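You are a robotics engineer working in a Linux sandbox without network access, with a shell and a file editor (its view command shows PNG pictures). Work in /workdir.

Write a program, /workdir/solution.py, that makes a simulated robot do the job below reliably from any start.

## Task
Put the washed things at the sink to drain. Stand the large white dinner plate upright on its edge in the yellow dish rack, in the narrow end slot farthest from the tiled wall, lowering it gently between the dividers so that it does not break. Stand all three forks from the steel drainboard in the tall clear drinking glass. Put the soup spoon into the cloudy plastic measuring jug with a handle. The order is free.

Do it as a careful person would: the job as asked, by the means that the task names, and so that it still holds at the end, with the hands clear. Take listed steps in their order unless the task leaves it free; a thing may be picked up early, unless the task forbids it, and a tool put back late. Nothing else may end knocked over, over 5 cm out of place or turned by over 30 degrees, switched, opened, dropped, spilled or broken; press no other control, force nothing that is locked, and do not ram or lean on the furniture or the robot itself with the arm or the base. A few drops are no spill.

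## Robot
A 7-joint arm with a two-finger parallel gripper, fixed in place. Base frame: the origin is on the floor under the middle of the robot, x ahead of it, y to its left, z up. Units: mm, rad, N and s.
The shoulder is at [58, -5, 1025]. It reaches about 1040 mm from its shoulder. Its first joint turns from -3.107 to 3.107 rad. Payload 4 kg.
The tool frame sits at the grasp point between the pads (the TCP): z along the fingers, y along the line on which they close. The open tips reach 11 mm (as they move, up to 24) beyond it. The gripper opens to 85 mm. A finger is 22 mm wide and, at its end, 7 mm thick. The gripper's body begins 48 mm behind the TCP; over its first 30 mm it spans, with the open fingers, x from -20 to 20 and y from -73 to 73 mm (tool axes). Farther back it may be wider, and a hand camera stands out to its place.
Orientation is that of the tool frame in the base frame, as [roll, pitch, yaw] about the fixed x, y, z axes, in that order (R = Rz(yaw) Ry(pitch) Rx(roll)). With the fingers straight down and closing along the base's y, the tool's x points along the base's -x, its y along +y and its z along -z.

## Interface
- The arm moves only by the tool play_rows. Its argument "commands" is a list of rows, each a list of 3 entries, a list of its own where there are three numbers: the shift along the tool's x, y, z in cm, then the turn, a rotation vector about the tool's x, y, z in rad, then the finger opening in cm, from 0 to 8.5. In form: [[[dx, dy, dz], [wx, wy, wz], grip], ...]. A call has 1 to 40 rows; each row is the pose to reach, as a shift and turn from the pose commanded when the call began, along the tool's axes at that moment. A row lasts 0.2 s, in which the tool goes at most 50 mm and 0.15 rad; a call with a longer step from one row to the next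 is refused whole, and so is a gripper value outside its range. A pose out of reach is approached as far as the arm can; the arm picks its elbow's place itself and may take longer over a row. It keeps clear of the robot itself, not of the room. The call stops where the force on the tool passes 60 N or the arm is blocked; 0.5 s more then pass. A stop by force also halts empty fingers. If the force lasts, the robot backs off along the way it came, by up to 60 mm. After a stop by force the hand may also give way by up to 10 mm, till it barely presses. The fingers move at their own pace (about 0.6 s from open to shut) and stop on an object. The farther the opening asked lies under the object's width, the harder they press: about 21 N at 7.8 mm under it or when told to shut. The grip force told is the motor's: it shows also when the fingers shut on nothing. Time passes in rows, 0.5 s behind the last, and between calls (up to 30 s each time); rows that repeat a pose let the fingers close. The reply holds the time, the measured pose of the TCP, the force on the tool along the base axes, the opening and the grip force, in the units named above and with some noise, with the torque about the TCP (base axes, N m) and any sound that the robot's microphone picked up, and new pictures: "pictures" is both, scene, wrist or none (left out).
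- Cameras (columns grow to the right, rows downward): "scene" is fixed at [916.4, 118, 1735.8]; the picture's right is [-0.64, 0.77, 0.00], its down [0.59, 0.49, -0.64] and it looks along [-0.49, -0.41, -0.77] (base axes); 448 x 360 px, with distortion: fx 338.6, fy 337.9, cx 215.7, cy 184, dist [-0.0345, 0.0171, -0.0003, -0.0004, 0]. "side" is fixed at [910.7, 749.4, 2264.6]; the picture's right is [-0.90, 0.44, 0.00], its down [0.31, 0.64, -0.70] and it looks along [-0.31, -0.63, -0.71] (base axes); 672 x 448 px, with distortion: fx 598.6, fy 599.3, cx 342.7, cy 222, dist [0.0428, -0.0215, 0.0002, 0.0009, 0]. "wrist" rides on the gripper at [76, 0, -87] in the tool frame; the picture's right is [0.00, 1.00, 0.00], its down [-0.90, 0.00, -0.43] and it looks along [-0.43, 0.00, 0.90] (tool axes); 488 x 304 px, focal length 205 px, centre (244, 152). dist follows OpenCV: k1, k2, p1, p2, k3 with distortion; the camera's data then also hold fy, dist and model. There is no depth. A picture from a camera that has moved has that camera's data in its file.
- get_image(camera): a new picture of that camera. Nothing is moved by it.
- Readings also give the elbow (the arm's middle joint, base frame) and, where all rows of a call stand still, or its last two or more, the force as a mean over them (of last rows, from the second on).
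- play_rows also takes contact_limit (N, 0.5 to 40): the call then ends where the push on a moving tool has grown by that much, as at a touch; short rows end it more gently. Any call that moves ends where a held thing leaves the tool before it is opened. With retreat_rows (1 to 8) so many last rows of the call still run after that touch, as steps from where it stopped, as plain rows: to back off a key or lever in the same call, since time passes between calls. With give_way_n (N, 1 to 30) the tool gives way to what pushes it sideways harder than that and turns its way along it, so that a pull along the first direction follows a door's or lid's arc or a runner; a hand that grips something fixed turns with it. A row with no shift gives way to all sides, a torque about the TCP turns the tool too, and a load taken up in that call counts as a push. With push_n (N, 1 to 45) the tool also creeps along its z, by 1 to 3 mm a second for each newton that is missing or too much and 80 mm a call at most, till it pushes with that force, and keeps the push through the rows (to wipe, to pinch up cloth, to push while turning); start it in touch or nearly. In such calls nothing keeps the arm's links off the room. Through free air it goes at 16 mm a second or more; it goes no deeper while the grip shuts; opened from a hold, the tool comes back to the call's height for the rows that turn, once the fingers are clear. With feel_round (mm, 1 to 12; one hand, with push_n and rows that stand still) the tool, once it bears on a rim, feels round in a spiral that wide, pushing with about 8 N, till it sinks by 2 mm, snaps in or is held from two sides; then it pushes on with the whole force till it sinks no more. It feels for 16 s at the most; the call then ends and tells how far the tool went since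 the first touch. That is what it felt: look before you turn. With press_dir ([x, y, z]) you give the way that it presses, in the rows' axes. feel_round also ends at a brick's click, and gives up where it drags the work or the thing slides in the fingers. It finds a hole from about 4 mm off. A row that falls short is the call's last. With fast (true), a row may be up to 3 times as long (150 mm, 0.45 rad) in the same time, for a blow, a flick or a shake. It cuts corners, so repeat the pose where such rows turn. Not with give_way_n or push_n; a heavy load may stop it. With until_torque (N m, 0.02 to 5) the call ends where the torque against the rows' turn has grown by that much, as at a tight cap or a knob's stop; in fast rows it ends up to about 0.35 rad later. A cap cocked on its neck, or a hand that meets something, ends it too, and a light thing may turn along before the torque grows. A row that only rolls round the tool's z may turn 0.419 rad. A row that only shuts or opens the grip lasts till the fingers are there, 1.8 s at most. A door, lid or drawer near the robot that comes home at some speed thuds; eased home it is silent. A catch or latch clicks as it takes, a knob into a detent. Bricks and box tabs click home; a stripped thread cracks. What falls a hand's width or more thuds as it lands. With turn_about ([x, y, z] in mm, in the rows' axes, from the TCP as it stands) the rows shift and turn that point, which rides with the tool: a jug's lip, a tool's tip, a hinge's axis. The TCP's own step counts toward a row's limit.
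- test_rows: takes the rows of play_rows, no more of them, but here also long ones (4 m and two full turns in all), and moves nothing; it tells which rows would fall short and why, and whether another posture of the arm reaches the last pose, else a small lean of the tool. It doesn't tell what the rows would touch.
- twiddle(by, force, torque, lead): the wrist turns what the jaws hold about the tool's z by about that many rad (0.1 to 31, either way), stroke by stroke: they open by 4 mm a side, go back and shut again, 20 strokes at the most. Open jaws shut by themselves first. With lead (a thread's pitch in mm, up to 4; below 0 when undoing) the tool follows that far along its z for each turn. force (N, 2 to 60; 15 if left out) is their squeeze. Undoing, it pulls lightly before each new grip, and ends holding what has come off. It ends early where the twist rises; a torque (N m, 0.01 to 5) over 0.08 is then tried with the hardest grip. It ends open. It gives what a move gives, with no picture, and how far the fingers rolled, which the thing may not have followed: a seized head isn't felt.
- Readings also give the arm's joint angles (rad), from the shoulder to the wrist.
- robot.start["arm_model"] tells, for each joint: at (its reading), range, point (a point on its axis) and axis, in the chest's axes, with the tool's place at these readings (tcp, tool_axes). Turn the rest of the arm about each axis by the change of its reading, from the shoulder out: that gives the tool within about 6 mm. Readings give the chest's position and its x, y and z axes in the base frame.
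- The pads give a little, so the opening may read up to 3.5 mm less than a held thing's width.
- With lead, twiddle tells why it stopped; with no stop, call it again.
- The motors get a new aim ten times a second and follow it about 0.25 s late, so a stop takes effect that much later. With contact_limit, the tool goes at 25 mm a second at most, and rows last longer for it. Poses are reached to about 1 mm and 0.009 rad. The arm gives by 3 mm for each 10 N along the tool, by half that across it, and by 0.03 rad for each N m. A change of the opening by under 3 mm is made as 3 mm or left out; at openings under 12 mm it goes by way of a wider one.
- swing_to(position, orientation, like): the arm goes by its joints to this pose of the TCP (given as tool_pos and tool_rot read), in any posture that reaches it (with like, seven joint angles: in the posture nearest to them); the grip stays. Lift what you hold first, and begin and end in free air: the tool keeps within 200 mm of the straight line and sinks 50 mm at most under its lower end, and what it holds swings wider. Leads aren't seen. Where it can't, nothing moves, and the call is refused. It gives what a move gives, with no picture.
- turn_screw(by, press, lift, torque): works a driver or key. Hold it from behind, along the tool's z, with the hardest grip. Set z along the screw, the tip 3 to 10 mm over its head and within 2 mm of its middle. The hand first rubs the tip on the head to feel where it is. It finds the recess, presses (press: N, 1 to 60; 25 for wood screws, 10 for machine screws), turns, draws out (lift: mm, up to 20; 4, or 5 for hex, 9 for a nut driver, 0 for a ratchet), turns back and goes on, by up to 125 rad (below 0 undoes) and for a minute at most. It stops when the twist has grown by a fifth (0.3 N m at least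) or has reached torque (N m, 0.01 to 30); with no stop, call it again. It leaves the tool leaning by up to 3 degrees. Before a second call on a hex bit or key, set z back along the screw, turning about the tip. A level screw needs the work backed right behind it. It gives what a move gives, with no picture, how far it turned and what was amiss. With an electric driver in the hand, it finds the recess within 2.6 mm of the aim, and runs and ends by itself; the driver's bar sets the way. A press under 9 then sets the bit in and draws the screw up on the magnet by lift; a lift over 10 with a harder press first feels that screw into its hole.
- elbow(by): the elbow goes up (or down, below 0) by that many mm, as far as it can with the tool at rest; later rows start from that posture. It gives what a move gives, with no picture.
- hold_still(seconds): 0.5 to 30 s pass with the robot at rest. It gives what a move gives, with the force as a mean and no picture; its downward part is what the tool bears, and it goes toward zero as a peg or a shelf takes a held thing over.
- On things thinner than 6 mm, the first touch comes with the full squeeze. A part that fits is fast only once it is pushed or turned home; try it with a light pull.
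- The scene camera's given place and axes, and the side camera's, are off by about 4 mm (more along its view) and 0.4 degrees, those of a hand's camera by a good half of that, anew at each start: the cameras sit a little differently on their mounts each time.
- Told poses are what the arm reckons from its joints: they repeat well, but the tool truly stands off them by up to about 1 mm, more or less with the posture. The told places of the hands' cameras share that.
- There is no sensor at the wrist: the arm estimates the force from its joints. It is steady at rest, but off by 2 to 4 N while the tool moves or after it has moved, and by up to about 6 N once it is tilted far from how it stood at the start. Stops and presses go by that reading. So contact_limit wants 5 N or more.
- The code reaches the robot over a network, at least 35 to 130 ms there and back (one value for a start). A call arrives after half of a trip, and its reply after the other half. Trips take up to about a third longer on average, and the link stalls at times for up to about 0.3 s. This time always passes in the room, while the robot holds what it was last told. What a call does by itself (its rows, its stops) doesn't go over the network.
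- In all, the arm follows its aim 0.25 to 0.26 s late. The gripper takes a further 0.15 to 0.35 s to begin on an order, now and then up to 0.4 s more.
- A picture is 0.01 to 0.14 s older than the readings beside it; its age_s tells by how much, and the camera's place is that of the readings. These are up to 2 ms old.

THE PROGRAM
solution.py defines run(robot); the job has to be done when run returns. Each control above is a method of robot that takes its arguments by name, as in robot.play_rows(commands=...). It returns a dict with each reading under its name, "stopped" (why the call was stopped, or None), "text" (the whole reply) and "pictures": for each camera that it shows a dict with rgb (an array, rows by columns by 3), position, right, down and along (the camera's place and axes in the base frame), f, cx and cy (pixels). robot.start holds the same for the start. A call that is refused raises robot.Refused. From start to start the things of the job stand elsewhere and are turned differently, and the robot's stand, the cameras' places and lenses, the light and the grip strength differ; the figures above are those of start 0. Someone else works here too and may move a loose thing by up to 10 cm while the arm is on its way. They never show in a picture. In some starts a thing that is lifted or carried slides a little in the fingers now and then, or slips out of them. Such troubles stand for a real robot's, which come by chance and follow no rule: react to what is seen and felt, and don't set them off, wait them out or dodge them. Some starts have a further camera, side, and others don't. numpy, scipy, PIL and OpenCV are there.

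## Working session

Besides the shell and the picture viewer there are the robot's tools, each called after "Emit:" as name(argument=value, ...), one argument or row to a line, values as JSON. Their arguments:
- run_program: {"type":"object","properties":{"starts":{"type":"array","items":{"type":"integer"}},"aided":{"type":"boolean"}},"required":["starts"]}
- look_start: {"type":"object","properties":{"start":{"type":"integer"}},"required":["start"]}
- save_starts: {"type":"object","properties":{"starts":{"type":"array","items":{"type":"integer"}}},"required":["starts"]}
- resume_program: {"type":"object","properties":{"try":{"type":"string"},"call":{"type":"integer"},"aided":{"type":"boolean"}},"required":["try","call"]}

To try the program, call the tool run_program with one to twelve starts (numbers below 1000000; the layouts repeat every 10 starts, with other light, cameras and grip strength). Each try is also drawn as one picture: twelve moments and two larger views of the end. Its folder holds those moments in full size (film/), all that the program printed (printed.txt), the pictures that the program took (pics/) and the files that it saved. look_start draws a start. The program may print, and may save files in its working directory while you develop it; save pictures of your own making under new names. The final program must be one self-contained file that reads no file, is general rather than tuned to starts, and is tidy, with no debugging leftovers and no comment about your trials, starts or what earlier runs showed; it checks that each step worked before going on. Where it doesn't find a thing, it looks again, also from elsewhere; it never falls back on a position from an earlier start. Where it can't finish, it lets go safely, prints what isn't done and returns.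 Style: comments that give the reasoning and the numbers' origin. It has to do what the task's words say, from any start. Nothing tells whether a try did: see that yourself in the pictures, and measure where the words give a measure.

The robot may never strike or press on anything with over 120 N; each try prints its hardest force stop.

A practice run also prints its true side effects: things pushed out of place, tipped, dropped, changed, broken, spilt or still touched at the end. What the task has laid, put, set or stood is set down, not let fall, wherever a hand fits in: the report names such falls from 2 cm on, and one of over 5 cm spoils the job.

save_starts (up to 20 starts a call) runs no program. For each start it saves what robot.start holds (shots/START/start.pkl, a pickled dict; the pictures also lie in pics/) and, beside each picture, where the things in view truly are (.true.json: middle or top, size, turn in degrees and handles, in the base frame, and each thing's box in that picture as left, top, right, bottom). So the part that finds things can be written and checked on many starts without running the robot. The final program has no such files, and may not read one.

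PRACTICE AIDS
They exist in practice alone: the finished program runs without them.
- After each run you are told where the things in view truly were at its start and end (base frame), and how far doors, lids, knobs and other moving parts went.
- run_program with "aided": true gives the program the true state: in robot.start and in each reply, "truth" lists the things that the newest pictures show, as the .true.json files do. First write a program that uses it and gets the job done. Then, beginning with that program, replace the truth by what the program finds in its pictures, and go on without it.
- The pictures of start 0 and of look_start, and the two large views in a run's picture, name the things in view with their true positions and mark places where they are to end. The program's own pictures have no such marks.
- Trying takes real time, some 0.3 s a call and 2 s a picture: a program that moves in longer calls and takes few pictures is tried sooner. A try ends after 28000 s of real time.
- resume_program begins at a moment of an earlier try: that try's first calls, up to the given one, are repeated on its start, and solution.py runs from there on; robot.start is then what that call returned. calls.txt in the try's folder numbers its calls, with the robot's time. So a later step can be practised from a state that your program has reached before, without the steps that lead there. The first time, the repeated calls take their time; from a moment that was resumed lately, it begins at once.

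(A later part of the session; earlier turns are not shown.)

```bash
cd /workdir && cat src/00_head.py src/10_sizes.py src/20_plan.py
```

```text
"""Put the washed things at the sink to drain.

The forks go into the glass and the spoon into the jug, heads down; then the
plate is stood in the rack's end slot. The plate comes last because, once
upright, it would be in the arm's way to the glass.

Everything is reckoned in the rack's frame, in mm: the origin lies on the
counter under the rack's middle, x runs along the counter toward the
drainboard, y toward the tiled wall and z up. The rack, the things and their
seat in the fingers are found in pictures. Only sizes are given: those of the
things, the hand and the fittings round the rack, all measured in pictures.
"""
import copy
import itertools
import math
from collections import namedtuple

import cv2
import numpy as np
from scipy import ndimage, optimize
from scipy.spatial.transform import Rotation as Rot

X, Y, Z = np.eye(3)


class Trouble(Exception):
    """A step has not worked; the text says why."""


# --------------------------------------------------------------------------
# Geometry
# --------------------------------------------------------------------------

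def unit(v):
    v = np.asarray(v, float)
    return v / np.linalg.norm(v, axis=-1, keepdims=True)


def level(angle):
    """The horizontal unit vector with this heading."""
    angle = np.asarray(angle, float)
    return np.stack([np.cos(angle), np.sin(angle), 0 * angle], -1)


def turns(axis, angle):
    """Rotation matrices about one unit axis, one for each angle."""
    k = np.cross(np.eye(3), axis)
    angle = np.asarray(angle, float)[..., None, None]
    return np.eye(3) + np.sin(angle) * k + (1 - np.cos(angle)) * (k @ k)


def pose(origin=(0, 0, 0), turn=np.eye(3)):
    """4 x 4 poses from origins and rotation matrices (either may be a stack)."""
    origin, turn = np.asarray(origin, float), np.asarray(turn, float)
    out = np.zeros(np.broadcast_shapes(origin.shape[:-1], turn.shape[:-2]) + (4, 4))
    out[..., :3, :3], out[..., :3, 3], out[..., 3, 3] = turn, origin, 1
    return out


def axes(z, x):
    """The rotation with this z axis and with its x axis as near to x as can be."""
    z = unit(z)
    y = unit(np.cross(z, x))
    return np.stack([np.cross(y, z), y, np.broadcast_to(z, y.shape)], -1)


def place(where, points):
    """Points given in a pose's own frame, in the outer frame."""
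    return np.asarray(points, float) @ np.swapaxes(where[..., :3, :3], -1, -2) + where[..., None, :3, 3]


def carried(where, balls):
    """A thing's spheres (x, y, z, radius) in the frame in which where is given."""
    return np.column_stack([place(where, balls[:, :3]), balls[:, 3]])


def shifted(where, shift):
    return pose(shift) @ where


def between(first, last, count):
    """Poses on the straight way from first to last, without the first."""
    share = np.arange(1, count + 1)[:, None] / count
    turn = Rot.from_matrix(first[:3, :3].T @ last[:3, :3]).as_rotvec()
    return pose(first[:3, 3] + share * (last[:3, 3] - first[:3, 3]),
                first[:3, :3] @ Rot.from_rotvec(share * turn).as_matrix())


def apart(first, last):
    """Distance and angle between two poses."""
    return (np.linalg.norm(last[:3, 3] - first[:3, 3]),
            Rot.from_matrix(first[:3, :3].T @ last[:3, :3]).magnitude())


inverse = np.linalg.inv


# --------------------------------------------------------------------------
# Sizes
# --------------------------------------------------------------------------

COUNTER = 850       # its height over the floor

# The rack: a square crate with two rows of hoops as dividers.
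RACK_HALF, RACK_WALL, RACK_TOP, RACK_FLOOR = 227.5, 10, 100, 11
HOOP_X, HOOP_PITCH, HOOP_THICK, HOOP_TOP = (47, 157), 52, 8, 79
HOOP_Y = HOOP_PITCH * np.arange(-3.5, 4)
SLOT_BACK = HOOP_Y[1] - HOOP_THICK / 2      # the face of the hoop behind the end slot

# The drainboard, from the rack to the dishwasher and from its lip to the splashback.
BOARD_X, BOARD_Y = (RACK_HALF, 685), (-248, 315)

# The plate's own frame: the middle of its rim's upper edge, z out of the dish.
PLATE_RADIUS, PLATE_DEPTH, PLATE_FOOT = 125, 28, 76
RIM_SLOPE = math.radians(28)
PLATE = namedtuple("Plate", "name")("plate")

Vessel = namedtuple("Vessel", "name foot mouth height floor")
GLASS = Vessel("glass", 23, 30, 150, 11)
JUG = Vessel("jug", 38, 45, 131, 7)
JUG_HANDLE = [(48, 0, 110), (78, 0, 111), (91, 0, 95), (88, 0, 52), (76, 0, 40), (44, 0, 40)]   # 12 mm thick

# Cutlery as it lies, in its own frame: x toward the head, z up from the board.
# Each station gives x, half the width and the height of the upper face.
Cutlery = namedtuple("Cutlery", "name stations vessel")
FORK = Cutlery("fork", np.array([(-98.5, 3, 2), (-92.5, 9.3, 2.7), (1, 3.5, 14.7), (22, 4.2, 9.5),
                                 (37, 12, 3.4), (50, 12.5, 2.8), (70, 12, 2.5), (98.5, 10.8, 7.5)]), GLASS)
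SPOON = Cutlery("spoon", np.array([(-96, 3, 2), (-89, 9.3, 3.3), (6, 3.3, 14.7), (29, 4.5, 9.5),
                                   (39, 14, 8.5), (58, 20, 8.5), (82, 16, 10), (96.5, 4, 11)]), JUG)

# A piece that has slipped out may land face down. It then rests on its neck and its
# tip, with the handle 2 degrees up.
CUTLERY = [FORK, SPOON] + [
    Cutlery("upturned " + name, stations @ [(1, 0, -0.035), (0, 1, 0), (0, 0, -1)] + 17 * Z, vessel)
    for name, stations, vessel in (FORK, SPOON)]

WANTED = {GLASS: 3, JUG: 1}     # how many pieces belong in each vessel

Thing = namedtuple("Thing", "kind where")


def profile(kind, x):
    """Half width and height of a piece of cutlery at x."""
    return tuple(np.interp(x, kind.stations[:, 0], kind.stations[:, k]) for k in (1, 2))


def cutlery_balls(kind):
    """Spheres (x, y, z, radius) that cover a piece of cutlery."""
    x = np.linspace(kind.stations[0, 0] + 6, kind.stations[-1, 0] - 6, 12)
    half, top = profile(kind, x)
    return np.column_stack([x, 0 * x, top - 1, np.maximum(half, 7)])


def vessel_balls(vessel):
    """Spheres that cover a vessel's body."""
    return np.array([(0, 0, z, vessel.mouth + 4) for z in np.linspace(15, vessel.height - 15, 5)])


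def plate_balls():
    """Spheres that cover the plate's rim and foot."""
    ring = level(np.arange(24) * math.pi / 12)
    return np.vstack([np.column_stack([(PLATE_RADIUS - 4) * ring - 4 * Z, np.full(24, 5)]),
                      np.column_stack([PLATE_FOOT * ring[::2] - (PLATE_DEPTH - 5) * Z, np.full(12, 5)])])


def finger_tip(gap):
    """How far the tips reach past the TCP. The fingers swing on links of 57 mm,
    which gives the told 11 mm when open and 24 mm when shut."""
    return 24 + 57.15 * (math.sqrt(1 - (gap / 114.3 - 0.103) ** 2) - 0.9947)


PAD_BALLS, FINGER_BALLS = 12, 32


def hand_balls(gap):
    """Spheres that cover the hand, in the tool's frame; those of the pads come first."""
    tip = finger_tip(gap)
    sides = list(itertools.product((-1, 1), (-1, 1)))
    balls = [(7 * a, b * (gap / 2 + 3.5), tip - back, 4.5) for a, b in sides for back in (4.5, 16, 28)]
    heel, knuckle = np.array([gap / 2 + 20, tip - 46]), np.array([55 + min(gap, 30) / 4, -65 - 0.27 * gap])
    for y, z in [(gap / 2 + 8, tip - 42), heel, (heel + knuckle) / 2, knuckle]:
        balls += [(8 * a, b * y, z, 10) for a, b in sides]
    balls += [(0, side * 22, z, radius) for side in (-1, 1) for z, radius in ((-68, 22), (-92, 26))]
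    balls += [(0, 0, z, 42) for z in range(-125, -300, -35)]
    balls += [(-44, 0, -102, 25), (56, 0, -113, 14), (84, 0, -100, 26)]     # plug box, strut, camera
    balls += [(60, y, -152, 23) for y in (-26, 0, 26)]                      # the arm's vision module
    return np.array(balls, float)


# --------------------------------------------------------------------------
# Kinematics and obstacles
# --------------------------------------------------------------------------

class Chain:
    """The arm's kinematics from the told arm model, for many postures at once."""

    def __init__(self, start, from_base):
        model = start["arm_model"]
        chest = from_base @ pose(start["chest position"], np.transpose(start["chest axes"]))
        self.low, self.high = np.array(model["range"]).T
        self.points = place(chest, model["point"] + [model["tcp"]])
        self.axes = unit(model["axis"] @ chest[:3, :3].T)
        tool = Rot.from_matrix(chest[:3, :3] @ np.transpose(model["tool_axes"])).as_matrix()
        # From here on the model is that of the arm with all joints at zero, straight up.
        self.points, links = self.links(-np.array(model["at"]))
        self.axes = np.einsum("jab,jb->ja", links, self.axes)
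        self.tool = links[6] @ tool

    def links(self, q):
        """The joints' points (and the TCP), and how each link is turned."""
        turn, links = np.eye(3), []
        points = [np.broadcast_to(self.points[0], q.shape[:-1] + (3,))]
        for j in range(q.shape[-1]):
            turn = turn @ turns(self.axes[j], q[..., j])
            links.append(turn)
            points.append(points[-1] + turn @ (self.points[j + 1] - self.points[j]))
        return np.stack(points, -2), np.stack(links, -3)

    def pose(self, q):
        points, links = self.links(q)
        return pose(points[..., 7, :], links[..., 6, :, :] @ self.tool)

    def solve(self, tool, swivel, branch):
        """Postures for tool poses, with the third joint at swivel and the sixth of
        the sign branch. Also how far each stays from the joints' ends (below 0: none)."""
        turn = tool[..., :3, :3] @ self.tool.T
        wrist = tool[..., :3, 3] + turn @ (self.points[5] - self.points[7])
        ahead = np.cross(self.axes[1], self.axes[0])
        reach = (wrist - self.points[1]) @ axes(self.axes[0], ahead)
        upper, fore = (np.linalg.norm(self.points[j + 2] - self.points[j]) for j in (1, 3))
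        # A first guess as if the joints' axes met; Newton's steps take up their offsets.
        q = np.zeros(np.broadcast_shapes(reach.shape[:-1], np.shape(swivel), np.shape(branch)) + (5,))
        q[..., 2] = swivel
        q[..., 3] = np.arccos(np.clip(((reach ** 2).sum(-1) - upper ** 2 - fore ** 2) / (2 * upper * fore),
                                      -0.95, 0.98))
        out, up = fore * np.sin(q[..., 3]), upper + fore * np.cos(q[..., 3])
        out, aside = out * np.cos(q[..., 2]), -out * np.sin(q[..., 2])
        q[..., 1] = np.arccos(np.clip(reach[..., 2] / np.hypot(up, out), -1, 1)) - np.arctan2(out, up)
        q[..., 0] = (np.arctan2(reach[..., 1], reach[..., 0])
                     - np.arctan2(aside, up * np.sin(q[..., 1]) + out * np.cos(q[..., 1])))
        for _ in range(4):
            points, links = self.links(q)
            rates = np.stack([np.cross(links[..., j, :, :] @ self.axes[j], points[..., 5, :] - points[..., j, :])
                              for j in (0, 1, 3)], -2)
            step = np.linalg.solve(rates @ np.swapaxes(rates, -1, -2) + 10 * np.eye(3),
                                   rates @ (wrist - points[..., 5, :])[..., None])
            q[..., [0, 1, 3]] += np.clip(step[..., 0], -0.3, 0.3)
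        # The three wrist joints are the z-y-z Euler angles of the turn that remains.
        points, links = self.links(q)
        basis = axes(self.axes[4], np.cross(self.axes[5], self.axes[4]))
        m = basis.T @ np.swapaxes(links[..., 3, :, :], -1, -2) @ turn @ basis
        hand = [np.arctan2(branch * m[..., 1, 2], branch * m[..., 0, 2]),
                branch * np.arccos(np.clip(m[..., 2, 2], -1, 1)),
                np.sign(self.axes[6] @ self.axes[4]) * np.arctan2(branch * m[..., 2, 1], -branch * m[..., 2, 0])]
        q = np.concatenate([q[..., :4], np.stack(hand, -1)], -1)
        spare = np.minimum(q - self.low, self.high - q).min(-1)
        return q, np.where(np.linalg.norm(points[..., 5, :] - wrist, axis=-1) < 1.5, spare, -1.0)


# An obstacle is a function that gives points' distances from it.

def box(x, y, z):
    low, high = np.array([x, y, z], float).T

    def distance(points):
        out = np.abs(points - (low + high) / 2) - (high - low) / 2
        return np.linalg.norm(np.maximum(out, 0), axis=-1) + np.minimum(out.max(-1), 0)
    return distance


def rod(first, last, radius):
    first, span = np.asarray(first, float), np.subtract(last, first)

    def distance(points):
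        off = points - first
        share = np.clip((off * span).sum(-1) / (span * span).sum(-1), 0, 1)
        return np.linalg.norm(off - share[..., None] * span, axis=-1) - radius
    return distance


def drum(where, radius, low, high):
    """A cylinder about a pose's z axis."""
    def distance(points):
        own = (points - where[:3, 3]) @ where[:3, :3]
        out = np.hypot(own[..., 0], own[..., 1]) - radius
        over = np.maximum(own[..., 2] - high, low - own[..., 2])
        return np.hypot(np.maximum(out, 0), np.maximum(over, 0)) + np.minimum(np.maximum(out, over), 0)
    return distance


def hoops(points):
    """The obstacle that the rack's dividers make, each taken as a solid slab."""
    y = points[..., 1]
    nearest = np.clip(np.round((y - HOOP_Y[0]) / HOOP_PITCH), 0, len(HOOP_Y) - 1) * HOOP_PITCH + HOOP_Y[0]
    own = np.stack([np.abs(points[..., 0]), y - nearest, points[..., 2]], -1)
    return box(HOOP_X, (-HOOP_THICK / 2, HOOP_THICK / 2), (0, HOOP_TOP))(own)


def moved(distance, where):
    """An obstacle that is given in the frame of a pose."""
    return lambda points: distance((points - where[:3, 3]) @ where[:3, :3])


def fittings(rack=np.eye(4)):
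    """The rack at this pose, and what stands fixed round it."""
    inner = RACK_HALF - RACK_WALL
    whole, high = (-RACK_HALF, RACK_HALF), (0, RACK_TOP)
    sides = (-RACK_HALF, -inner), (inner, RACK_HALF)
    walls = [box(whole, side, high) for side in sides] + [box(side, whole, high) for side in sides]
    bar = [(660, 290, 525), (660, 282, 350), (660, -393, 118), (1200, -393, 118)]
    spray = [(0, 0, 1000), (-6, -40, 790), (-147, 187, 517), (-140, 180, 330)]
    return {
        "counter": [box((-1500, BOARD_X[1]), (BOARD_Y[0] - 5, 400), (-850, 0))],
        "wall": [box((-1500, 1500), (BOARD_Y[1], 900), (-850, 2000))],
        "dishwasher": [box((BOARD_X[1], 1400), (-330, 400), (-850, 580))]
        + [rod(a, b, 14) for a, b in zip(bar, bar[1:])],
        "tap": [rod(a, b, 45) for a, b in zip(spray, spray[1:])] + [box((-450, -90), (130, 400), (0, 330))],
        "rack": [moved(part, rack) for part in walls + [hoops]],
    }


def travel(first, last):
    """The cost of a swing between two postures."""
    return 0.5 * np.linalg.norm(last - first, axis=-1)


class Planner:
    """Finds postures and ways that keep the arm, the hand and its load off the obstacles."""

    # Elbow up or swung up to 90 degrees aside, each with both ways to bend the wrist.
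    SWIVEL, BRANCH = (grid.ravel() for grid in np.meshgrid(np.linspace(-1.6, 1.6, 9), (1, -1)))

    LEAN_BACK = -0.22       # swings are refused where the second joint leans back by 0.3 rad

    # Loose things may be moved unseen, so swings keep above the tallest of them.
    LOOSE = staticmethod(box((-RACK_HALF, BOARD_X[1]), BOARD_Y, (0, GLASS.height - 10)))

    def __init__(self, chain):
        self.chain = chain
        self.obstacles = fittings()
        self.random = np.random.default_rng(0)

    def room(self, points, radii, skip=()):
        """The least distance of each set of spheres from the obstacles."""
        least = np.full(points.shape[:-2], np.inf)
        for name, parts in self.obstacles.items():
            if name not in skip:
                for distance in parts:
                    least = np.minimum(least, (distance(points) - radii).min(-1))
        return least

    def hand_room(self, tool, balls, skip=()):
        return self.room(place(tool, balls[:, :3]), balls[:, 3], skip)

    def swing_room(self, tool, balls):
        points = place(tool, balls[:, :3])
        return np.minimum(self.room(points, balls[:, 3]), (self.LOOSE(points) - balls[:, 3]).min(-1))

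    def arm_room(self, q, balls):
        """The room that the arm's links have, and that the hand has from them."""
        points, links = self.chain.links(q)
        base, shoulder, elbow, wrist = (points[..., j, None, :] for j in (0, 1, 3, 5))
        share = np.linspace(0, 1, 6)[:, None]
        spots = np.concatenate([shoulder + share[2:] * (elbow - shoulder), elbow + share[1:] * (wrist - elbow)], -2)
        # The links are 45 mm in radius and the joints 55; the arm sets its elbow up
        # to 30 mm off the place asked for.
        radii = np.array([65, 70, 78, 85, 72, 64, 58, 54, 55])
        hand = place(pose(points[..., 7, :], links[..., 6, :, :] @ self.chain.tool), balls[:, :3])
        own = np.minimum(rod(base - 200 * Z, shoulder, 65)(hand), rod(shoulder, elbow, 65)(hand))
        return np.minimum(self.room(spots, radii), (own - balls[:, 3]).min(-1))

    def postures(self, tools, balls):
        """Postures in which the arm can follow ways of the tool by rows.

        tools holds some ways of equally many poses each. Returns, for each posture
        found, the way's number, the joint angles along it and a cost for awkwardness."""
        q, spare = self.chain.solve(tools[:, None], self.SWIVEL[:, None], self.BRANCH[:, None])
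        spare = spare.min(-1)
        bend = np.abs(q[..., 5]).min(-1)
        # A straight wrist or elbow makes joints race, and so does a jump between two poses.
        fine = ((spare > 0.06) & (bend > 0.25) & (q[..., 3].min(-1) > 0.35) & (q[..., 1].min(-1) > self.LEAN_BACK)
                & (np.abs(np.diff(q, axis=2)).max((2, 3), initial=0) < 0.7))
        way, q, spare, bend = np.nonzero(fine)[0], q[fine], spare[fine], bend[fine]
        room = self.arm_room(q, balls).min(-1)
        cost = (0.6 * np.abs(q[:, 0, 2]) + 6 * np.maximum(0.3 - spare, 0) + 3 * np.maximum(0.6 - bend, 0)
                + np.maximum(40 - room, 0) / 20)
        return way[room > 10], q[room > 10], cost[room > 10]

    def route(self, first, last, balls, allowed=None):
        """Postures to swing through from first to last: straight if that is free, else
        by way of one or two postures drawn at random. allowed may rule out tool poses."""
        def room(q):
            tool = self.chain.pose(q)
            least = np.minimum(self.swing_room(tool, balls), self.arm_room(q, balls))
            return least if allowed is None else np.where(allowed(tool), least, -1)

        ends = room(np.array([first, last]))

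        def free(a, b):
            q = np.linspace(a, b, 2 + int(np.abs(b - a).max() / 0.03))
            # 25 mm of room is wanted, but an end may be tighter, and so may the way near it.
            wanted = np.minimum(25, np.minimum(ends[0] - 2 + 40 * np.abs(q - first).max(1),
                                               ends[1] - 2 + 40 * np.abs(q - last).max(1)))
            return all((room(q[part]) >= wanted[part]).all() for part in (slice(2, None, 5), slice(None)))

        if free(first, last):
            return [last]
        for spread in (0.25, 0.5, 0.9):
            via = (first + self.random.uniform(0, 1, (500, 1)) * (last - first)
                   + spread * self.random.normal(size=(500, 7)) * (0.6, 0.6, 0.6, 0.8, 1, 1, 1))
            via = np.clip(via, self.chain.low + 0.1, self.chain.high - 0.1)
            via = via[(room(via) > 30) & (via[:, 1] > self.LEAN_BACK) & (via[:, 3] > 0.3)]
            via = via[np.argsort(np.linalg.norm(via - first, axis=1) + np.linalg.norm(via - last, axis=1))][:50]
            heads, tails = [], []
            for q in via:
                head, tail = free(first, q), free(q, last)
                if head and tail:
                    return [q, last]
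                heads += [q] * head
                tails += [q] * tail
            for a, b in itertools.product(heads[:8], tails[:8]):
                if free(a, b):
                    return [a, b, last]
        return None
```

```bash
cd /workdir && cat src/30_arm.py src/40_view.py src/50_fit.py
```

```text
# --------------------------------------------------------------------------
# Moving the robot
# --------------------------------------------------------------------------

class Arm:
    """The robot's controls and readings in the rack's frame."""

    def __init__(self, robot, rack):
        self.robot = robot
        self.reply = robot.hold_still(seconds=0.5)
        self.opening = min(85, self.gap)
        self.mount = np.zeros(3)            # how far the hand camera sits off its told place
        self.load = np.zeros((0, 4))        # spheres that cover what is held, in the tool's frame
        self.to_base = rack
        self.planner = Planner(Chain(robot.start, inverse(rack)))
        self.aim = self.tool

    def reframe(self, rack):
        """Go over to a better known frame of the rack."""
        self.aim = inverse(rack) @ self.to_base @ self.aim
        self.to_base = rack
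        self.planner.chain = Chain(self.robot.start, inverse(rack))

    @property
    def tool(self):
        turn = Rot.from_euler("xyz", self.reply["tool_rot"]).as_matrix()
        return inverse(self.to_base) @ pose(self.reply["tool_pos"], turn)

    @property
    def joints(self):
        return np.array(self.reply["joint angles"])

    @property
    def gap(self):
        return self.reply["finger_gap"]

    @property
    def force(self):
        return self.reply.get("mean force", self.reply["contact_force"]) @ self.to_base[:3, :3]

    @property
    def balls(self):
        return np.vstack([hand_balls(self.gap), self.load])

    def play(self, poses, **options):
        """One row for each pose. Returns whether the tool has come to the last one."""
        for k in range(0, len(poses), 40):
            steps = inverse(self.aim) @ poses[k:k + 40]
            rows = [[(step[:3, 3] / 10).tolist(), Rot.from_matrix(step[:3, :3]).as_rotvec().tolist(),
                     float(self.opening) / 10] for step in steps]
            self.reply = self.robot.play_rows(commands=rows, **options)
            self.aim = poses[k + len(rows) - 1]
            off, askew = apart(self.aim, self.tool)
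            if self.reply["stopped"] or "out of reach" in self.reply["text"] or off > 12 or askew > 0.1:
                self.aim = self.tool
                return False
        return True

    def line(self, *goals, step=20, rest=1, **options):
        """Go straight through the goals by so many mm a row (and 0.005 rad for each mm)."""
        poses = [self.aim[None]]
        for goal in goals:
            far, angle = apart(poses[-1][-1], goal)
            poses.append(between(poses[-1][-1], goal, max(1, math.ceil(max(far, angle / 0.005) / step))))
        return self.play(np.concatenate(poses[1:] + [goals[-1][None]] * rest), **options)

    def grip(self, opening):
        self.opening = opening
        self.play(self.aim[None])

    def swing(self, q, allowed=None):
        """Go to a posture by the joints, round the obstacles. Returns whether that worked."""
        chain = self.planner.chain
        route = self.planner.route(self.joints, q, self.balls, allowed)
        for goal in route or ():
            # Short swings keep the arm's own way close to the one that was checked.
            count = 1 + int(np.abs(goal - self.joints).max() / 0.9)
            for posture in np.linspace(self.joints, goal, count + 1)[1:]:
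                tool = chain.pose(posture)
                base = self.to_base @ tool
                try:
                    self.reply = self.robot.swing_to(
                        position=base[:3, 3].tolist(), like=posture.tolist(),
                        orientation=Rot.from_matrix(base[:3, :3]).as_euler("xyz").tolist())
                except self.robot.Refused:
                    return False
                if self.reply["stopped"] or apart(tool, self.tool)[0] > 12:
                    self.aim = self.tool
                    return False
                self.aim = tool
        return route is not None

    def reach(self, ways, costs=0.0, allowed=None, onward=None):
        """Swing to the beginning of the handiest of these ways of the tool, with an eye
        to the posture that comes after. Returns the way's number, or None."""
        free = self.planner.swing_room(ways[:, 0], self.balls) > 15
        free = np.nonzero(free if allowed is None else free & allowed(ways[:, 0]))[0]
        way, q, cost = self.planner.postures(ways[free], self.balls)
        cost = cost + np.broadcast_to(costs, len(ways))[free[way]] + travel(self.joints, q[:, 0])
        if onward is not None:
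            cost = cost + travel(q[:, -1], onward)
        for k in np.argsort(cost)[:6]:
            if self.swing(q[k, 0], allowed):
                return free[way[k]]
        return None

    def view(self, picture, gap):
        return View(picture, gap, self.mount).within(self.to_base)

    def look(self):
        return self.view(self.robot.get_image(camera="wrist")["pictures"]["wrist"], self.gap)
# --------------------------------------------------------------------------
# Pictures
# --------------------------------------------------------------------------

CAMERA = pose((76, 0, -87), axes((-0.43, 0, 0.9), Y))       # the hand camera in the tool's frame


def blur(image, sigma):
    return cv2.GaussianBlur(image, (0, 0), sigma)


def sample(image, pixels):
    """An image's values between its pixels; zero outside it."""
    flat = np.asarray(pixels, np.float32).reshape(-1, 2)
    rows = np.zeros((len(flat) // 1024 + 1, 1024, 2), np.float32)
    rows.reshape(-1, 2)[:len(flat)] = flat
    values = cv2.remap(image, rows, None, cv2.INTER_LINEAR).reshape((-1,) + image.shape[2:])
    return values[:len(flat)].reshape(pixels.shape[:-1] + image.shape[2:])


def edge_field(rgb):
    """For each pixel, how clear an edge it lies on and which way that runs.

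    Steel and glass show now brighter and now darker than their ground, so the field
    holds the gradient with its angle doubled: a step either way and a thin line all
    count alike. It is scaled by the gradients nearby and by the grain, so that a faint
    edge on a smooth ground counts nearly as much as a strong one."""
    image = blur(np.sqrt(rgb + 4), 0.6)
    across, down = (cv2.Scharr(image, -1, *order) for order in ((1, 0), (0, 1)))
    parts = np.stack([across ** 2 - down ** 2, 2 * across * down, across ** 2 + down ** 2], -1).sum(2)
    parts = blur(parts, 0.7)
    grain = np.percentile(parts[..., 2], 25)
    return 1.4 * parts[..., :2] / (parts[..., 2] + blur(parts[..., 2], 3) + 2 * grain + 1e-3)[..., None]


SLANTS = 16


def line_field(rgb):
    """For each of SLANTS directions and each pixel, how clear a faint line or step runs there.

    The glass's outline is often weaker than the grain. Filters drawn out along the line
    (4 pixels by 0.65) bring it out; a strong edge counts no more than a faint, sure one."""
    image = np.sqrt(rgb + 4).mean(2)
    y, x = np.mgrid[-12:13, -12:13]
    energies = []
    for cos, sin, _ in level(np.arange(SLANTS) * math.pi / SLANTS):
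        along, across = (x * cos + y * sin) / 4, (y * cos - x * sin) / 0.65
        bell = np.exp(-(along ** 2 + across ** 2) / 2)
        kernels = across * bell, (across ** 2 - np.average(across ** 2, weights=bell)) * bell
        energies.append(sum(cv2.filter2D(image, -1, kernel / np.linalg.norm(kernel)) ** 2 for kernel in kernels))
    field = np.array(energies)
    field /= field + 4 * np.median(field[:, ::3, ::3]) + 1e-6
    return 1.5 * (field - blur(field.mean(0), 4))


class View:
    """A picture with its camera's pose. For the hand camera, gap is the fingers' opening
    and mount the shift, in the tool's frame, from its told to its true place."""

    def __init__(self, picture, gap=None, mount=np.zeros(3)):
        self.picture, self.gap = picture, gap
        self.rgb = picture["rgb"].astype(np.float32)
        self.focal = np.array([picture["f"], picture.get("fy", picture["f"])])
        # Pixel k spans k to k + 1 in the told model, so its middle is half a pixel on.
        self.centre = np.array([picture["cx"], picture["cy"]]) - 0.5
        self.dist = picture.get("dist")
        self.camera = pose(picture["position"], axes(picture["along"], picture["right"]))
        self.tool = self.camera @ inverse(CAMERA)
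        self.camera = shifted(self.camera, self.tool[:3, :3] @ mount)
        self.edges, self.lines = edge_field(self.rgb), line_field(self.rgb)
        self.clear = np.zeros(self.rgb.shape[:2], np.float32)       # 1 where nothing known hides the view
        self.clear[2:-2, 2:-2] = 1
        if gap is not None:
            self.hide(carried(self.tool, hand_balls(gap)[:FINGER_BALLS]))

    def within(self, frame):
        """The same view with its poses given in another frame."""
        view = copy.copy(self)
        view.camera, view.tool = inverse(frame) @ self.camera, inverse(frame) @ self.tool
        view.clear = self.clear.copy()
        return view

    def without(self, balls):
        """The same view with all ruled out that these spheres cover."""
        view = self.within(np.eye(4))
        view.hide(balls)
        return view

    @property
    def eye(self):
        return self.camera[:3, 3]

    @property
    def yellow(self):
        """The rack's colour has next to no blue in it, in any light."""
        red, green, blue = np.moveaxis(blur(self.rgb, 0.7), -1, 0)
        return (np.minimum(red, green) > 1.8 * blue + 10).astype(np.float32)

    def point(self, pixels, height):
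        """Where pixels' rays meet a level plane."""
        rays = np.insert((pixels - self.centre) / self.focal, 2, 1, -1) @ self.camera[:3, :3].T
        return self.eye + rays * (height - self.eye[2]) / rays[..., 2:]

    def pixels(self, points):
        own = (points - self.eye) @ self.camera[:3, :3]
        flat = own[..., :2] / np.maximum(own[..., 2:], 1e-3)
        if self.dist is not None:
            square = np.minimum((flat ** 2).sum(-1, keepdims=True), 2)
            flat = flat * (1 + square * (self.dist[0] + square * self.dist[1]))
        return np.clip(flat * self.focal + self.centre, -1e4, 1e4)

    def hide(self, balls):
        around = level(np.arange(12) * math.pi / 6)
        for ball in balls[(balls[:, :3] - self.eye) @ self.camera[:3, 2] > 2 * balls[:, 3]]:
            ring = ball[:3] + ball[3] * around @ axes(ball[:3] - self.eye, self.camera[:3, 0]).T
            cv2.fillConvexPoly(self.clear, np.round(self.pixels(ring)).astype(np.int32), 0)

    def evidence(self, points, tangents, faint=False):
        """For points of an outline: how well an edge runs along it there, from -1 to 1
        (0 where it is hidden), and whether it is in view."""
        pixels = self.pixels(points)
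        dx, dy = np.moveaxis(self.pixels(points + tangents) - pixels, -1, 0)
        clear = sample(self.clear, pixels)
        if faint:
            height, width = self.clear.shape
            pixels[..., 1] += np.round(np.arctan2(dy, dx) * SLANTS / math.pi) % SLANTS * height
            return sample(self.lines.reshape(-1, width), pixels) * clear, clear
        edges = sample(self.edges, pixels)
        match = (edges[..., 0] * (dy ** 2 - dx ** 2) - edges[..., 1] * 2 * dx * dy) / (dx ** 2 + dy ** 2 + 1e-9)
        return match * clear, clear


# --------------------------------------------------------------------------
# Outlines, and fitting them to pictures
# --------------------------------------------------------------------------

def strokes(lines, step):
    """Points along polylines and the direction at each, as an array (2, points, 3). Even a
    short piece gets three points, since it is such ends that fix a long thing's place."""
    found = []
    for line in lines:
        line = np.asarray(line, float)
        for first, last in zip(line, line[1:]):
            count = max(3, round(np.linalg.norm(last - first) / step))
            found += [(first + (k + 0.5) / count * (last - first), unit(last - first)) for k in range(count)]
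    return np.swapaxes(found, 0, 1)


def circle(radius, z, count):
    out = level(np.arange(count) * 2 * math.pi / count)
    return np.array([radius * out + z * Z, np.cross(Z, out)])


def cutlery_outline(kind):
    side = kind.stations
    lines = [np.vstack([side[::-1] * (1, -1, 1), side])]
    if "fork" in kind.name:     # the inner tines, and the roots of the three slots
        lines += [[(x, y, profile(kind, x)[1]) for x in (52, 72, 97)] for y in (-3.4, 3.4)]
        lines += [[(50, y + side, profile(kind, 50)[1]) for side in (-2, 2)] for y in (-6.8, 0, 6.8)]
    else:
        lines += [[side[-1], side[-1] * (1, -1, 1)]]
    return strokes(lines, 7)


RIM_POINTS = 180


def rack_outline():
    """The upper edges of the walls (RIM_POINTS) and of the hoops."""
    square = np.array([(1, 1), (-1, 1), (-1, -1), (1, -1), (1, 1)])
    lines = [np.column_stack([half * square, np.full(5, RACK_TOP)]) for half in (RACK_HALF, RACK_HALF - RACK_WALL)]
    lines += [[(side * x, y + face, HOOP_TOP) for x in HOOP_X]
              for side in (-1, 1) for y in HOOP_Y for face in (-HOOP_THICK / 2, HOOP_THICK / 2)]
    return strokes(lines, 20)


def rigid(outline):
    """A shape is a function that gives the outline at some poses as seen from an eye."""
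    return lambda wheres, eye: (place(wheres, outline[0]), outline[1] @ np.swapaxes(wheres[..., :3, :3], -1, -2))


def vessel_shape(vessel):
    """What shows best of a clear vessel: the near sides of its rim and its foot, and the
    two lines at which its wall turns away from the eye."""
    arcs = [(vessel.mouth - 1, vessel.height - 0.7, np.linspace(-2.2, 2.2, 24)),
            (vessel.foot, 3, np.linspace(-1.6, 1.6, 10))]
    share = np.linspace(0.06, 0.92, 14)[:, None]

    def shape(wheres, eye):
        foot = wheres[..., None, :3, 3]
        off = eye - foot
        facing = np.arctan2(off[..., 1], off[..., 0])
        points, tangents = [], []
        for radius, z, angles in arcs:
            points.append(foot + radius * level(facing + angles) + z * Z)
            tangents.append(level(facing + angles + math.pi / 2))
        wide = vessel.foot + (vessel.mouth - vessel.foot) * off[..., 2] / vessel.height
        half = np.arccos(np.minimum(wide / np.hypot(off[..., 0], off[..., 1]), 1))
        for out in (level(facing - half), level(facing + half)):
            rise = (vessel.mouth - 0.5 - vessel.foot) * out + vessel.height * Z
            points.append(foot + vessel.foot * out + share * rise)
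            tangents.append(np.broadcast_to(unit(rise), points[-1].shape))
        return np.concatenate(points, -2), np.concatenate(tangents, -2), vessel is GLASS
    return shape


def handle_shape(wheres, eye):
    """Both sides of the jug's round handle."""
    points, tangents = rigid(strokes([JUG_HANDLE], 8))(wheres, eye)
    out = 6 * unit(np.cross(tangents, points - eye))
    return np.concatenate([points + out, points - out], -2), np.concatenate([tangents, tangents], -2)


def plate_shape(wheres, eye):
    """The outline of the bead in which the plate's rim ends."""
    points, tangents = rigid(circle(PLATE_RADIUS - 2, -4.7, 72))(wheres, eye)
    out = unit(np.cross(tangents, points - eye))
    out *= np.sign((out * (points - points.mean(-2, keepdims=True))).sum(-1, keepdims=True))
    return points + 1.7 * out, tangents


SHAPES = {"glass": vessel_shape(GLASS), "jug": vessel_shape(JUG),
          "plate": plate_shape, "rack": rigid(rack_outline()),
          **{kind.name: rigid(cutlery_outline(kind)) for kind in CUTLERY}}


def support(views, shape, wheres):
    """How much of a shape's outline the views show as edges, at each of some poses: about
    0.7 for a plain thing and 0 by chance. What is hardly in view can score only little."""
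    total, seen = 0, 0
    for view in views:
        match, clear = view.evidence(*shape(wheres, view.eye))
        total, seen = total + match.mean(-1), seen + clear.mean(-1)
    return total / (seen + 0.25)


def nudges(steps, count):
    """Small moves on a grid: steps holds one for each of x, y, z and the turns about them."""
    ticks = [np.linspace(-1, 1, count) * (count // 2) * step if step else [0] for step in steps]
    grid = np.array(list(itertools.product(*ticks)), float)
    return pose(grid[:, :3], Rot.from_rotvec(grid[:, 3:]).as_matrix())


def climb(score, where, steps, count=3):
    """The best pose near where, and its score: first from a grid of count steps along each
    of the pose's own axes, then by ever smaller steps."""
    for share in (1, 0.6, 0.6, 0.35, 0.35, 0.2, 0.1):
        tries = where @ nudges(share * np.array(steps), count)
        scores = score(tries)
        where, count = tries[np.argmax(scores)], 3
    return where, scores.max()


def fit(views, thing, steps, count=3):
    """A thing at its best fitting pose nearby, and the support for that."""
    where, score = climb(lambda wheres: support(views, SHAPES[thing.kind.name], wheres), thing.where, steps, count)
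    return Thing(thing.kind, where), score
```

```bash
cd /workdir && cat src/60_find.py src/70_ways.py
```

```text
# --------------------------------------------------------------------------
# Finding things
# --------------------------------------------------------------------------

def find_mount(views):
    """How far the hand camera sits off its told place, from where the open fingers show.

    Along its view that can be 8 mm, too much for the rim of a plate. What the camera is
    turned by, about 0.2 degrees, goes into this shift and leaves 1 mm at the board."""
    lines = [[(x, side * y, z) for x, y, z in line] for side in (-1, 1) for line in (
        [(-10.7, 42.5, -25), (-10.7, 42.5, 7)], [(-8, 42.5, 11.1), (8, 42.5, 11.1)],
        [(10.5, 44.2, 7), (10.5, 44.2, -25.5), (10.5, 49.4, -25.5), (10.5, 49.4, 7)])]
    fingers = rigid(strokes(lines, 2.5))
    view = views[0].within(views[0].tool)
    view.edges = np.mean([other.edges for other in views], 0)     # only the hand stays put
    view.clear[:] = 1
    turn = pose(turn=CAMERA[:3, :3])
    found, score = climb(lambda wheres: support([view], fingers, wheres @ inverse(turn)),
                         turn, (0.7, 0.7, 1.5, 0, 0, 0), 21)
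    return -found[:3, 3] if score > 0.4 else np.zeros(3)


def rack_score(views, wheres):
    """The edges of walls and hoops fix the rack's place. Hoops and floor repeat, so the
    colour decides among look-alikes: all of the rim in view has to be yellow."""
    rim = SHAPES["rack"](wheres, None)[0][..., :RIM_POINTS:4, :]
    stray = [sample(view.clear * (1 - ndimage.grey_dilation(view.yellow, 3)), view.pixels(rim)) for view in views]
    return support(views, SHAPES["rack"], wheres) - 0.3 * np.mean(stray, (0, -1))


def find_rack(view):
    """The rack's pose in the base frame, to about a centimetre, and its score."""
    count, blobs, stats, _ = cv2.connectedComponentsWithStats(ndimage.grey_closing(view.yellow, 15).astype(np.uint8))
    found = [(None, 0)]
    for k in 1 + np.nonzero(stats[1:, cv2.CC_STAT_AREA] > 3000)[0]:
        points = view.point(np.argwhere(blobs == k)[::5, ::-1], COUNTER + RACK_TOP / 2)
        # Nearly all edges of the crate run along its sides.
        headings = np.radians(np.arange(0, 180, 1.0))
        votes = np.array([(np.maximum(view.evidence(points, level(a))[0], 0) ** 6).sum() for a in headings])
        heading = headings[np.argmax(votes[:90] + votes[90:])]
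        # The crate is square. The robot stands before the drainboard, which tells the sides apart.
        starts = pose(np.median(points, 0) - RACK_TOP / 2 * Z, turns(Z, heading + np.arange(4) * math.pi / 2))
        start = starts[np.argmax(inverse(starts)[:, :3, 3] @ (1, -2, 0))]
        rack = climb(lambda wheres: rack_score([view], wheres), start, (4, 4, 0, 0, 0, 0), 91)[0]
        found.append(climb(lambda wheres: rack_score([view], wheres), rack, (3, 3, 0, 0, 0, 0.008), 11))
    return max(found, key=lambda rack: rack[1])


def first_rack(robot):
    """The rack's rough pose in the base frame. It scores 0.3 and more, a wrong fit under 0.2."""
    pictures = robot.start["pictures"]
    for _ in range(4):
        for camera in sorted(pictures):     # the fixed cameras, which show it whole, come first
            rack, score = find_rack(View(pictures[camera]))
            if score > 0.24:
                return rack
        # The hand starts in free air, fingers down. Higher up it sees more and hides less.
        robot.play_rows(commands=[[[0, 0, -k], [0, 0, 0.12 * k], 8.5] for k in range(1, 5)], contact_limit=10)
        pictures = {camera: robot.get_image(camera=camera)["pictures"][camera] for camera in pictures}
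    raise Trouble("the dish rack is not to be seen")


def refit_rack(views, rack):
    """The rack's pose near a known one, and its score. It may have been moved by 10 cm."""
    def score(wheres):
        return rack_score(views, wheres)

    near = climb(score, rack, (3, 3, 0, 0, 0, 0.008), 17)
    if near[1] > 0.3:
        return near
    far = climb(score, climb(score, rack, (4, 4, 0, 0, 0, 0), 55)[0], (3, 3, 0, 0, 0, 0.012), 15)
    return max(near, far, key=lambda found: found[1])


def grid(xs, ys, step, z=0):
    x, y = np.meshgrid(np.arange(*xs, step), np.arange(*ys, step))
    return np.stack([x, y, np.full(x.shape, z)], -1).astype(float)


def peaks(scores, apart, count):
    """The indices of the highest local maxima."""
    found = np.argwhere(scores == ndimage.maximum_filter(scores, apart))
    return [tuple(index) for index in found[np.argsort(-scores[tuple(found.T)])[:count]]]


def find_vessel(views, vessel):
    """A vessel at its likeliest place on the board, and its score."""
    spots = grid((BOARD_X[0] + vessel.foot, BOARD_X[1] - vessel.foot), (BOARD_Y[0], BOARD_Y[1] - vessel.foot), 4)
    scores = support(views, SHAPES[vessel.name], pose(spots))
    return max((refit_vessel(views, Thing(vessel, pose(spots[index]))) for index in peaks(scores, 9, 3)),
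               key=lambda found: found[1])


def refit_vessel(views, thing):
    """A vessel's pose within a few mm of where it is thought to be, and its score."""
    thing, score = fit(views, thing, (1.5, 1.5, 0, 0, 0, 0), 5)
    if thing.kind is JUG:
        turned = thing.where @ nudges((0, 0, 0, 0, 0, math.pi / 60), 121)
        thing = Thing(JUG, turned[np.argmax(support(views, handle_shape, turned))])
    return thing, score


def find_pieces(views):
    """The cutlery that lies on the board.

    The views' edges are pooled on a plan of the board and searched for handles at all
    headings. Each find is then tried as a whole fork and spoon, either way up."""
    plan = grid(BOARD_X, (BOARD_Y[0] - 20, BOARD_Y[1]), 2, 7)
    seen = 0.5 + sum(view.evidence(plan, X)[1] for view in views)
    pooled = [(sum(view.evidence(plan, way)[0] for view in views) / seen).astype(np.float32)
              for way in (X, unit(X + Y))]
    points, tangents = strokes([[(-52, side * 9.3, 0), (45, side * 3.5, 0)] for side in (-1, 1)]
                               + [[(-52, -9.3, 0), (-58, 0, 0), (-52, 9.3, 0)]], 2)
    headings = np.radians(np.arange(0, 360, 4))
    scores = np.zeros((len(headings),) + seen.shape, np.float32)
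    for score, heading in zip(scores, headings):
        x, y = (30 + np.round(points @ turns(Z, heading).T / 2).astype(int)).T[:2]
        doubled = 2 * (heading + np.arctan2(tangents[:, 1], tangents[:, 0]))
        for field, weights in zip(pooled, (np.cos(doubled), np.sin(doubled))):
            kernel = np.zeros((61, 61), np.float32)
            np.add.at(kernel, (y, x), weights)
            score += cv2.filter2D(field, -1, kernel, borderType=cv2.BORDER_CONSTANT)
    fits = []
    for k, row, column in peaks(scores, (15, 9, 9), 20):
        where = pose(plan[row, column] * (1, 1, 0), turns(Z, headings[k])) @ pose(40 * X)
        fits += [fit(views, Thing(kind, where), (4, 1.5, 0, 0, 0, 0.02), 7) for kind in CUTLERY]
    # A real piece scores 0.54 and more, anything else under 0.44. A fork passes as well for a
    # spoon, whose outline is plainer, while a spoon beats a fork's outline by 0.3.
    pieces = []
    for piece, score in sorted(fits, key=lambda found: 0.13 * (found[0].kind.vessel is JUG) - found[1]):
        spine = place(piece.where, np.linspace(-90, 90, 10)[:, None] * X)
        if score > 0.48 and all((rod(*place(other.where, [-95 * X, 95 * X]), 12)(spine) < 0).mean() < 0.35
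                                for other in pieces):
            pieces.append(piece)
    return pieces


def find_plate(views):
    """The plate as it lies on the rack or on the board, and its score."""
    spots = np.array([grid((-150, 350), (-180, 180), 5, z)
                      for z in (PLATE_DEPTH, HOOP_TOP + PLATE_DEPTH, RACK_TOP + PLATE_DEPTH)])
    scores = np.array([support(views, plate_shape, pose(layer)) for layer in spots])
    fits = [fit(views, Thing(PLATE, pose(spots[index])), (4, 4, 4, 0.04, 0.04, 0), 7)
            for index in peaks(scores, (3, 9, 9), 4)]
    return max(fits, key=lambda found: found[1])


def refit_held(view, thing):
    """A held thing's seat in the tool's frame, and its score.

    Between the pads it can slide and turn in their plane. A picture tells a turn from a
    slide toward the camera but poorly, so each slide costs a little: 3 mm a twentieth of
    a good score. That leaves a fork's tip uncertain by 2 mm. The plate is seen nearly
    edge on, which shows only how it is tilted; that is also what matters in the slot."""
    view = view.within(view.tool)
    if thing.kind is PLATE:
        pads, searches = pose(12 * Z, thing.where[:3, :3]), [((0, 0, 0.8, 0.012, 0.012, 0), 13)]
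    else:
        pads, searches = pose(12 * Z), [((1.2, 0, 1.2, 0, 0.02, 0), 17), ((0.8, 0.6, 0.8, 0.012, 0.008, 0.012), 5)]
    own = inverse(pads) @ thing.where

    def score(wheres):
        slide = ((wheres[..., :3, 3] - 12 * Z) ** 2).sum(-1)
        return support([view], SHAPES[thing.kind.name], wheres @ own) - 0.003 * slide

    for steps, count in searches:
        pads, best = climb(score, pads, steps, count)
    return Thing(thing.kind, pads @ own), best


# --------------------------------------------------------------------------
# Grips and ways
# --------------------------------------------------------------------------

HOVER = 200         # the TCP's height between swings and descents: the pads clear the glass
PLATE_OPENING = 22  # 8 mm to spare on either side of the rim

Grip = namedtuple("Grip", "tool opening cost")      # tool: in the frame of a lying piece


def grip_on(kind, x, lean, side=1, cost=0.0):
    """A grip across a lying piece at x, with the pads' lowest corners on the board.

    The fingers point toward the head by lean (degrees) and are open by 7 mm a side.
    The camera is over the head for side 1 and over the handle for side -1."""
    lean, opening = math.radians(lean), 2 * profile(kind, x)[0] + 14
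    turn = axes(X * math.sin(lean) - Z * math.cos(lean), side * X)
    tips = np.array([x + 8 * math.sin(lean), 0, 11 * abs(math.sin(lean))])
    return Grip(pose(tips - finger_tip(opening) * turn[:, 2], turn), opening, cost)


def stowing_grips(kind):
    """Grips 160 mm from the tip, which can then reach the floor of the glass. The hand
    leans far enough for its camera to show the head, and so how the piece sits."""
    return [grip_on(kind, -60, lean, cost=cost) for lean, cost in ((42, 0), (49, 0.3), (35, 0.4), (28, 1.2))]


def shifting_grips(kind):
    """Grips for laying a piece down elsewhere; best upright and near its middle."""
    return [grip_on(kind, x, lean, side, abs(x) / 60 + abs(lean) / 40)
            for x in (-80, -60, -30, -3) for lean in (0, 18, -18, 36, -36) for side in (1, -1)]


def rakes(side):
    """The shut fingers on the board, 8 mm behind a piece's neck, to push it toward its y
    times side. The neck arches 13 mm high, and the centre of mass lies under it."""
    corners = np.array([(x, y, finger_tip(0)) for x in (-11, 11) for y in (-7, 7)])
    found = []
    for heading, lean, spin in itertools.product(np.radians(np.arange(0, 360, 30)), np.radians((12, 28, 42)), range(4)):
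        turn = axes(level(heading) * math.sin(lean) - Z * math.cos(lean), level(heading + spin * math.pi / 2))
        tips = corners @ turn.T
        low = tips[:, 2].min()
        # Where the fingers' edges pass the neck's height; the foremost of them does the pushing.
        edges = tips + np.maximum(13 + low - tips[:, 2:], 0) * turn[:, 2] / turn[2, 2]
        ahead = side * np.maximum(side * edges[:, 1], side * tips[:, 1])
        front = np.argmax(side * ahead)
        if tips[front, 2] - low < 9:
            x = edges[side * ahead > side * ahead[front] - 2, 0].mean()
            found.append(Grip(pose((3 - x, -12 * side - ahead[front], -low), turn), 0,
                              lean + np.ptp(np.sort(side * ahead)[-2:]) / 5))
    return found


def descents(tool, shoulder):
    """Ways down to a tool pose near the board: upright, along the fingers and, for places
    at the end of the arm's reach, slanting from its side. The last 25 mm are upright."""
    out = np.array([Z, -tool[:3, 2], Z + 0.7 * unit((shoulder - tool[:3, 3]) * (1, 1, 0))])
    rise = out * ((HOVER - 25 - tool[2, 3]) / out[:, 2])[:, None]
    shifts = np.linspace(1, 0, 7)[:, None] * rise[:, None] + 25 * Z
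    return pose(np.concatenate([shifts, 0 * shifts[:, :1]], 1)) @ tool


def insertion(kind, centre, heading, lift):
    """Poses of a piece from over its vessel's mouth down to lift above its floor.

    The tip keeps to the near side and the handle leans away from the hand, toward
    heading. So each piece comes to rest on the far rim, clear of the next one's way."""
    vessel, far = kind.vessel, level(heading)
    tip = np.array([kind.stations[-1, 0], 0, kind.stations[-1, 2] - 1])
    near, tilt = (12, 8) if vessel is GLASS else (16, 16)
    poses = []
    for height, share in ((225, 0.3), (vessel.height + 12, 0.4), (vessel.height / 2, 0.8),
                          (vessel.floor + lift, 1)):
        angle = math.radians(share * tilt)
        turn = axes(Z * math.sin(angle) - far * math.cos(angle), -Z)
        poses.append(pose(centre - share * near * far + height * Z - turn @ tip, turn))
    return np.array(poses)


def over_board(points, margin=0):
    x, y = points[..., 0], points[..., 1]
    return (x > BOARD_X[0] + margin) & (y > BOARD_Y[0] + margin)


def sight(tools, spots, height, loaded):
    """How well the hand camera at each tool pose shows a thing of this height at each spot, 0 to 1."""
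    cameras = tools @ CAMERA
    eyes, good = cameras[:, None, :3, 3], 1.0
    for z in (0, height):
        own = place(inverse(cameras), spots + z * Z)
        aside, down = np.moveaxis(own[..., :2] / np.maximum(own[..., 2:], 1e-3), -1, 0)
        # The picture spans 1.19 by 0.74 each way, less the thing's width. The fingers fill
        # its lower middle, and a held piece its middle column.
        good = good * ((abs(aside) < 1.0) & (down > -0.58) & (down < np.interp(abs(aside), (0.6, 0.9), (-0.05, 0.3)))
                       & (abs(aside) >= 0.27 * loaded))
    off = eyes - (spots + height / 2 * Z)
    good = good * np.interp(np.linalg.norm(off, axis=-1), (320, 600), (1, 0))
    if height:
        # The glass shows best from 20 to 40 degrees off upright, with the bare board behind it.
        good = good * np.interp(np.hypot(off[..., 0], off[..., 1]) / off[..., 2], (0.1, 0.4, 0.85, 1.4), (0.3, 1, 1, 0.2))
        behind = spots + (spots - eyes) * height / (eyes[..., 2:] - height)
        good = good * np.where(over_board(behind, 30) & over_board(spots + off * RACK_TOP / eyes[..., 2:] * X), 1, 0.45)
    return good


def plate_grip(azimuth, pitch):
    """The tool on the plate's rim, in the plate's frame. It points inward and down by
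    pitch, and the TCP lies 11 mm within the edge, half way through the 5 mm thick rim."""
    out = level(azimuth)
    return pose((PLATE_RADIUS - 11) * out - 8.4 * Z,
                axes(-out * math.cos(pitch) - Z * math.sin(pitch), np.cross(out, Z)))


def hanging(heading, pitch, x, y, load):
    """The tool over x, y with its load 25 mm above the rack. Its x axis stays level,
    so that the plate's weight never twists it between the pads."""
    ahead = level(heading)
    turn = axes(ahead * math.cos(pitch) - Z * math.sin(pitch), np.cross(Z, ahead))
    return pose((x, y, RACK_TOP + 25 - (load[:, :3] @ turn[2] - load[:, 3]).min()), turn)
```

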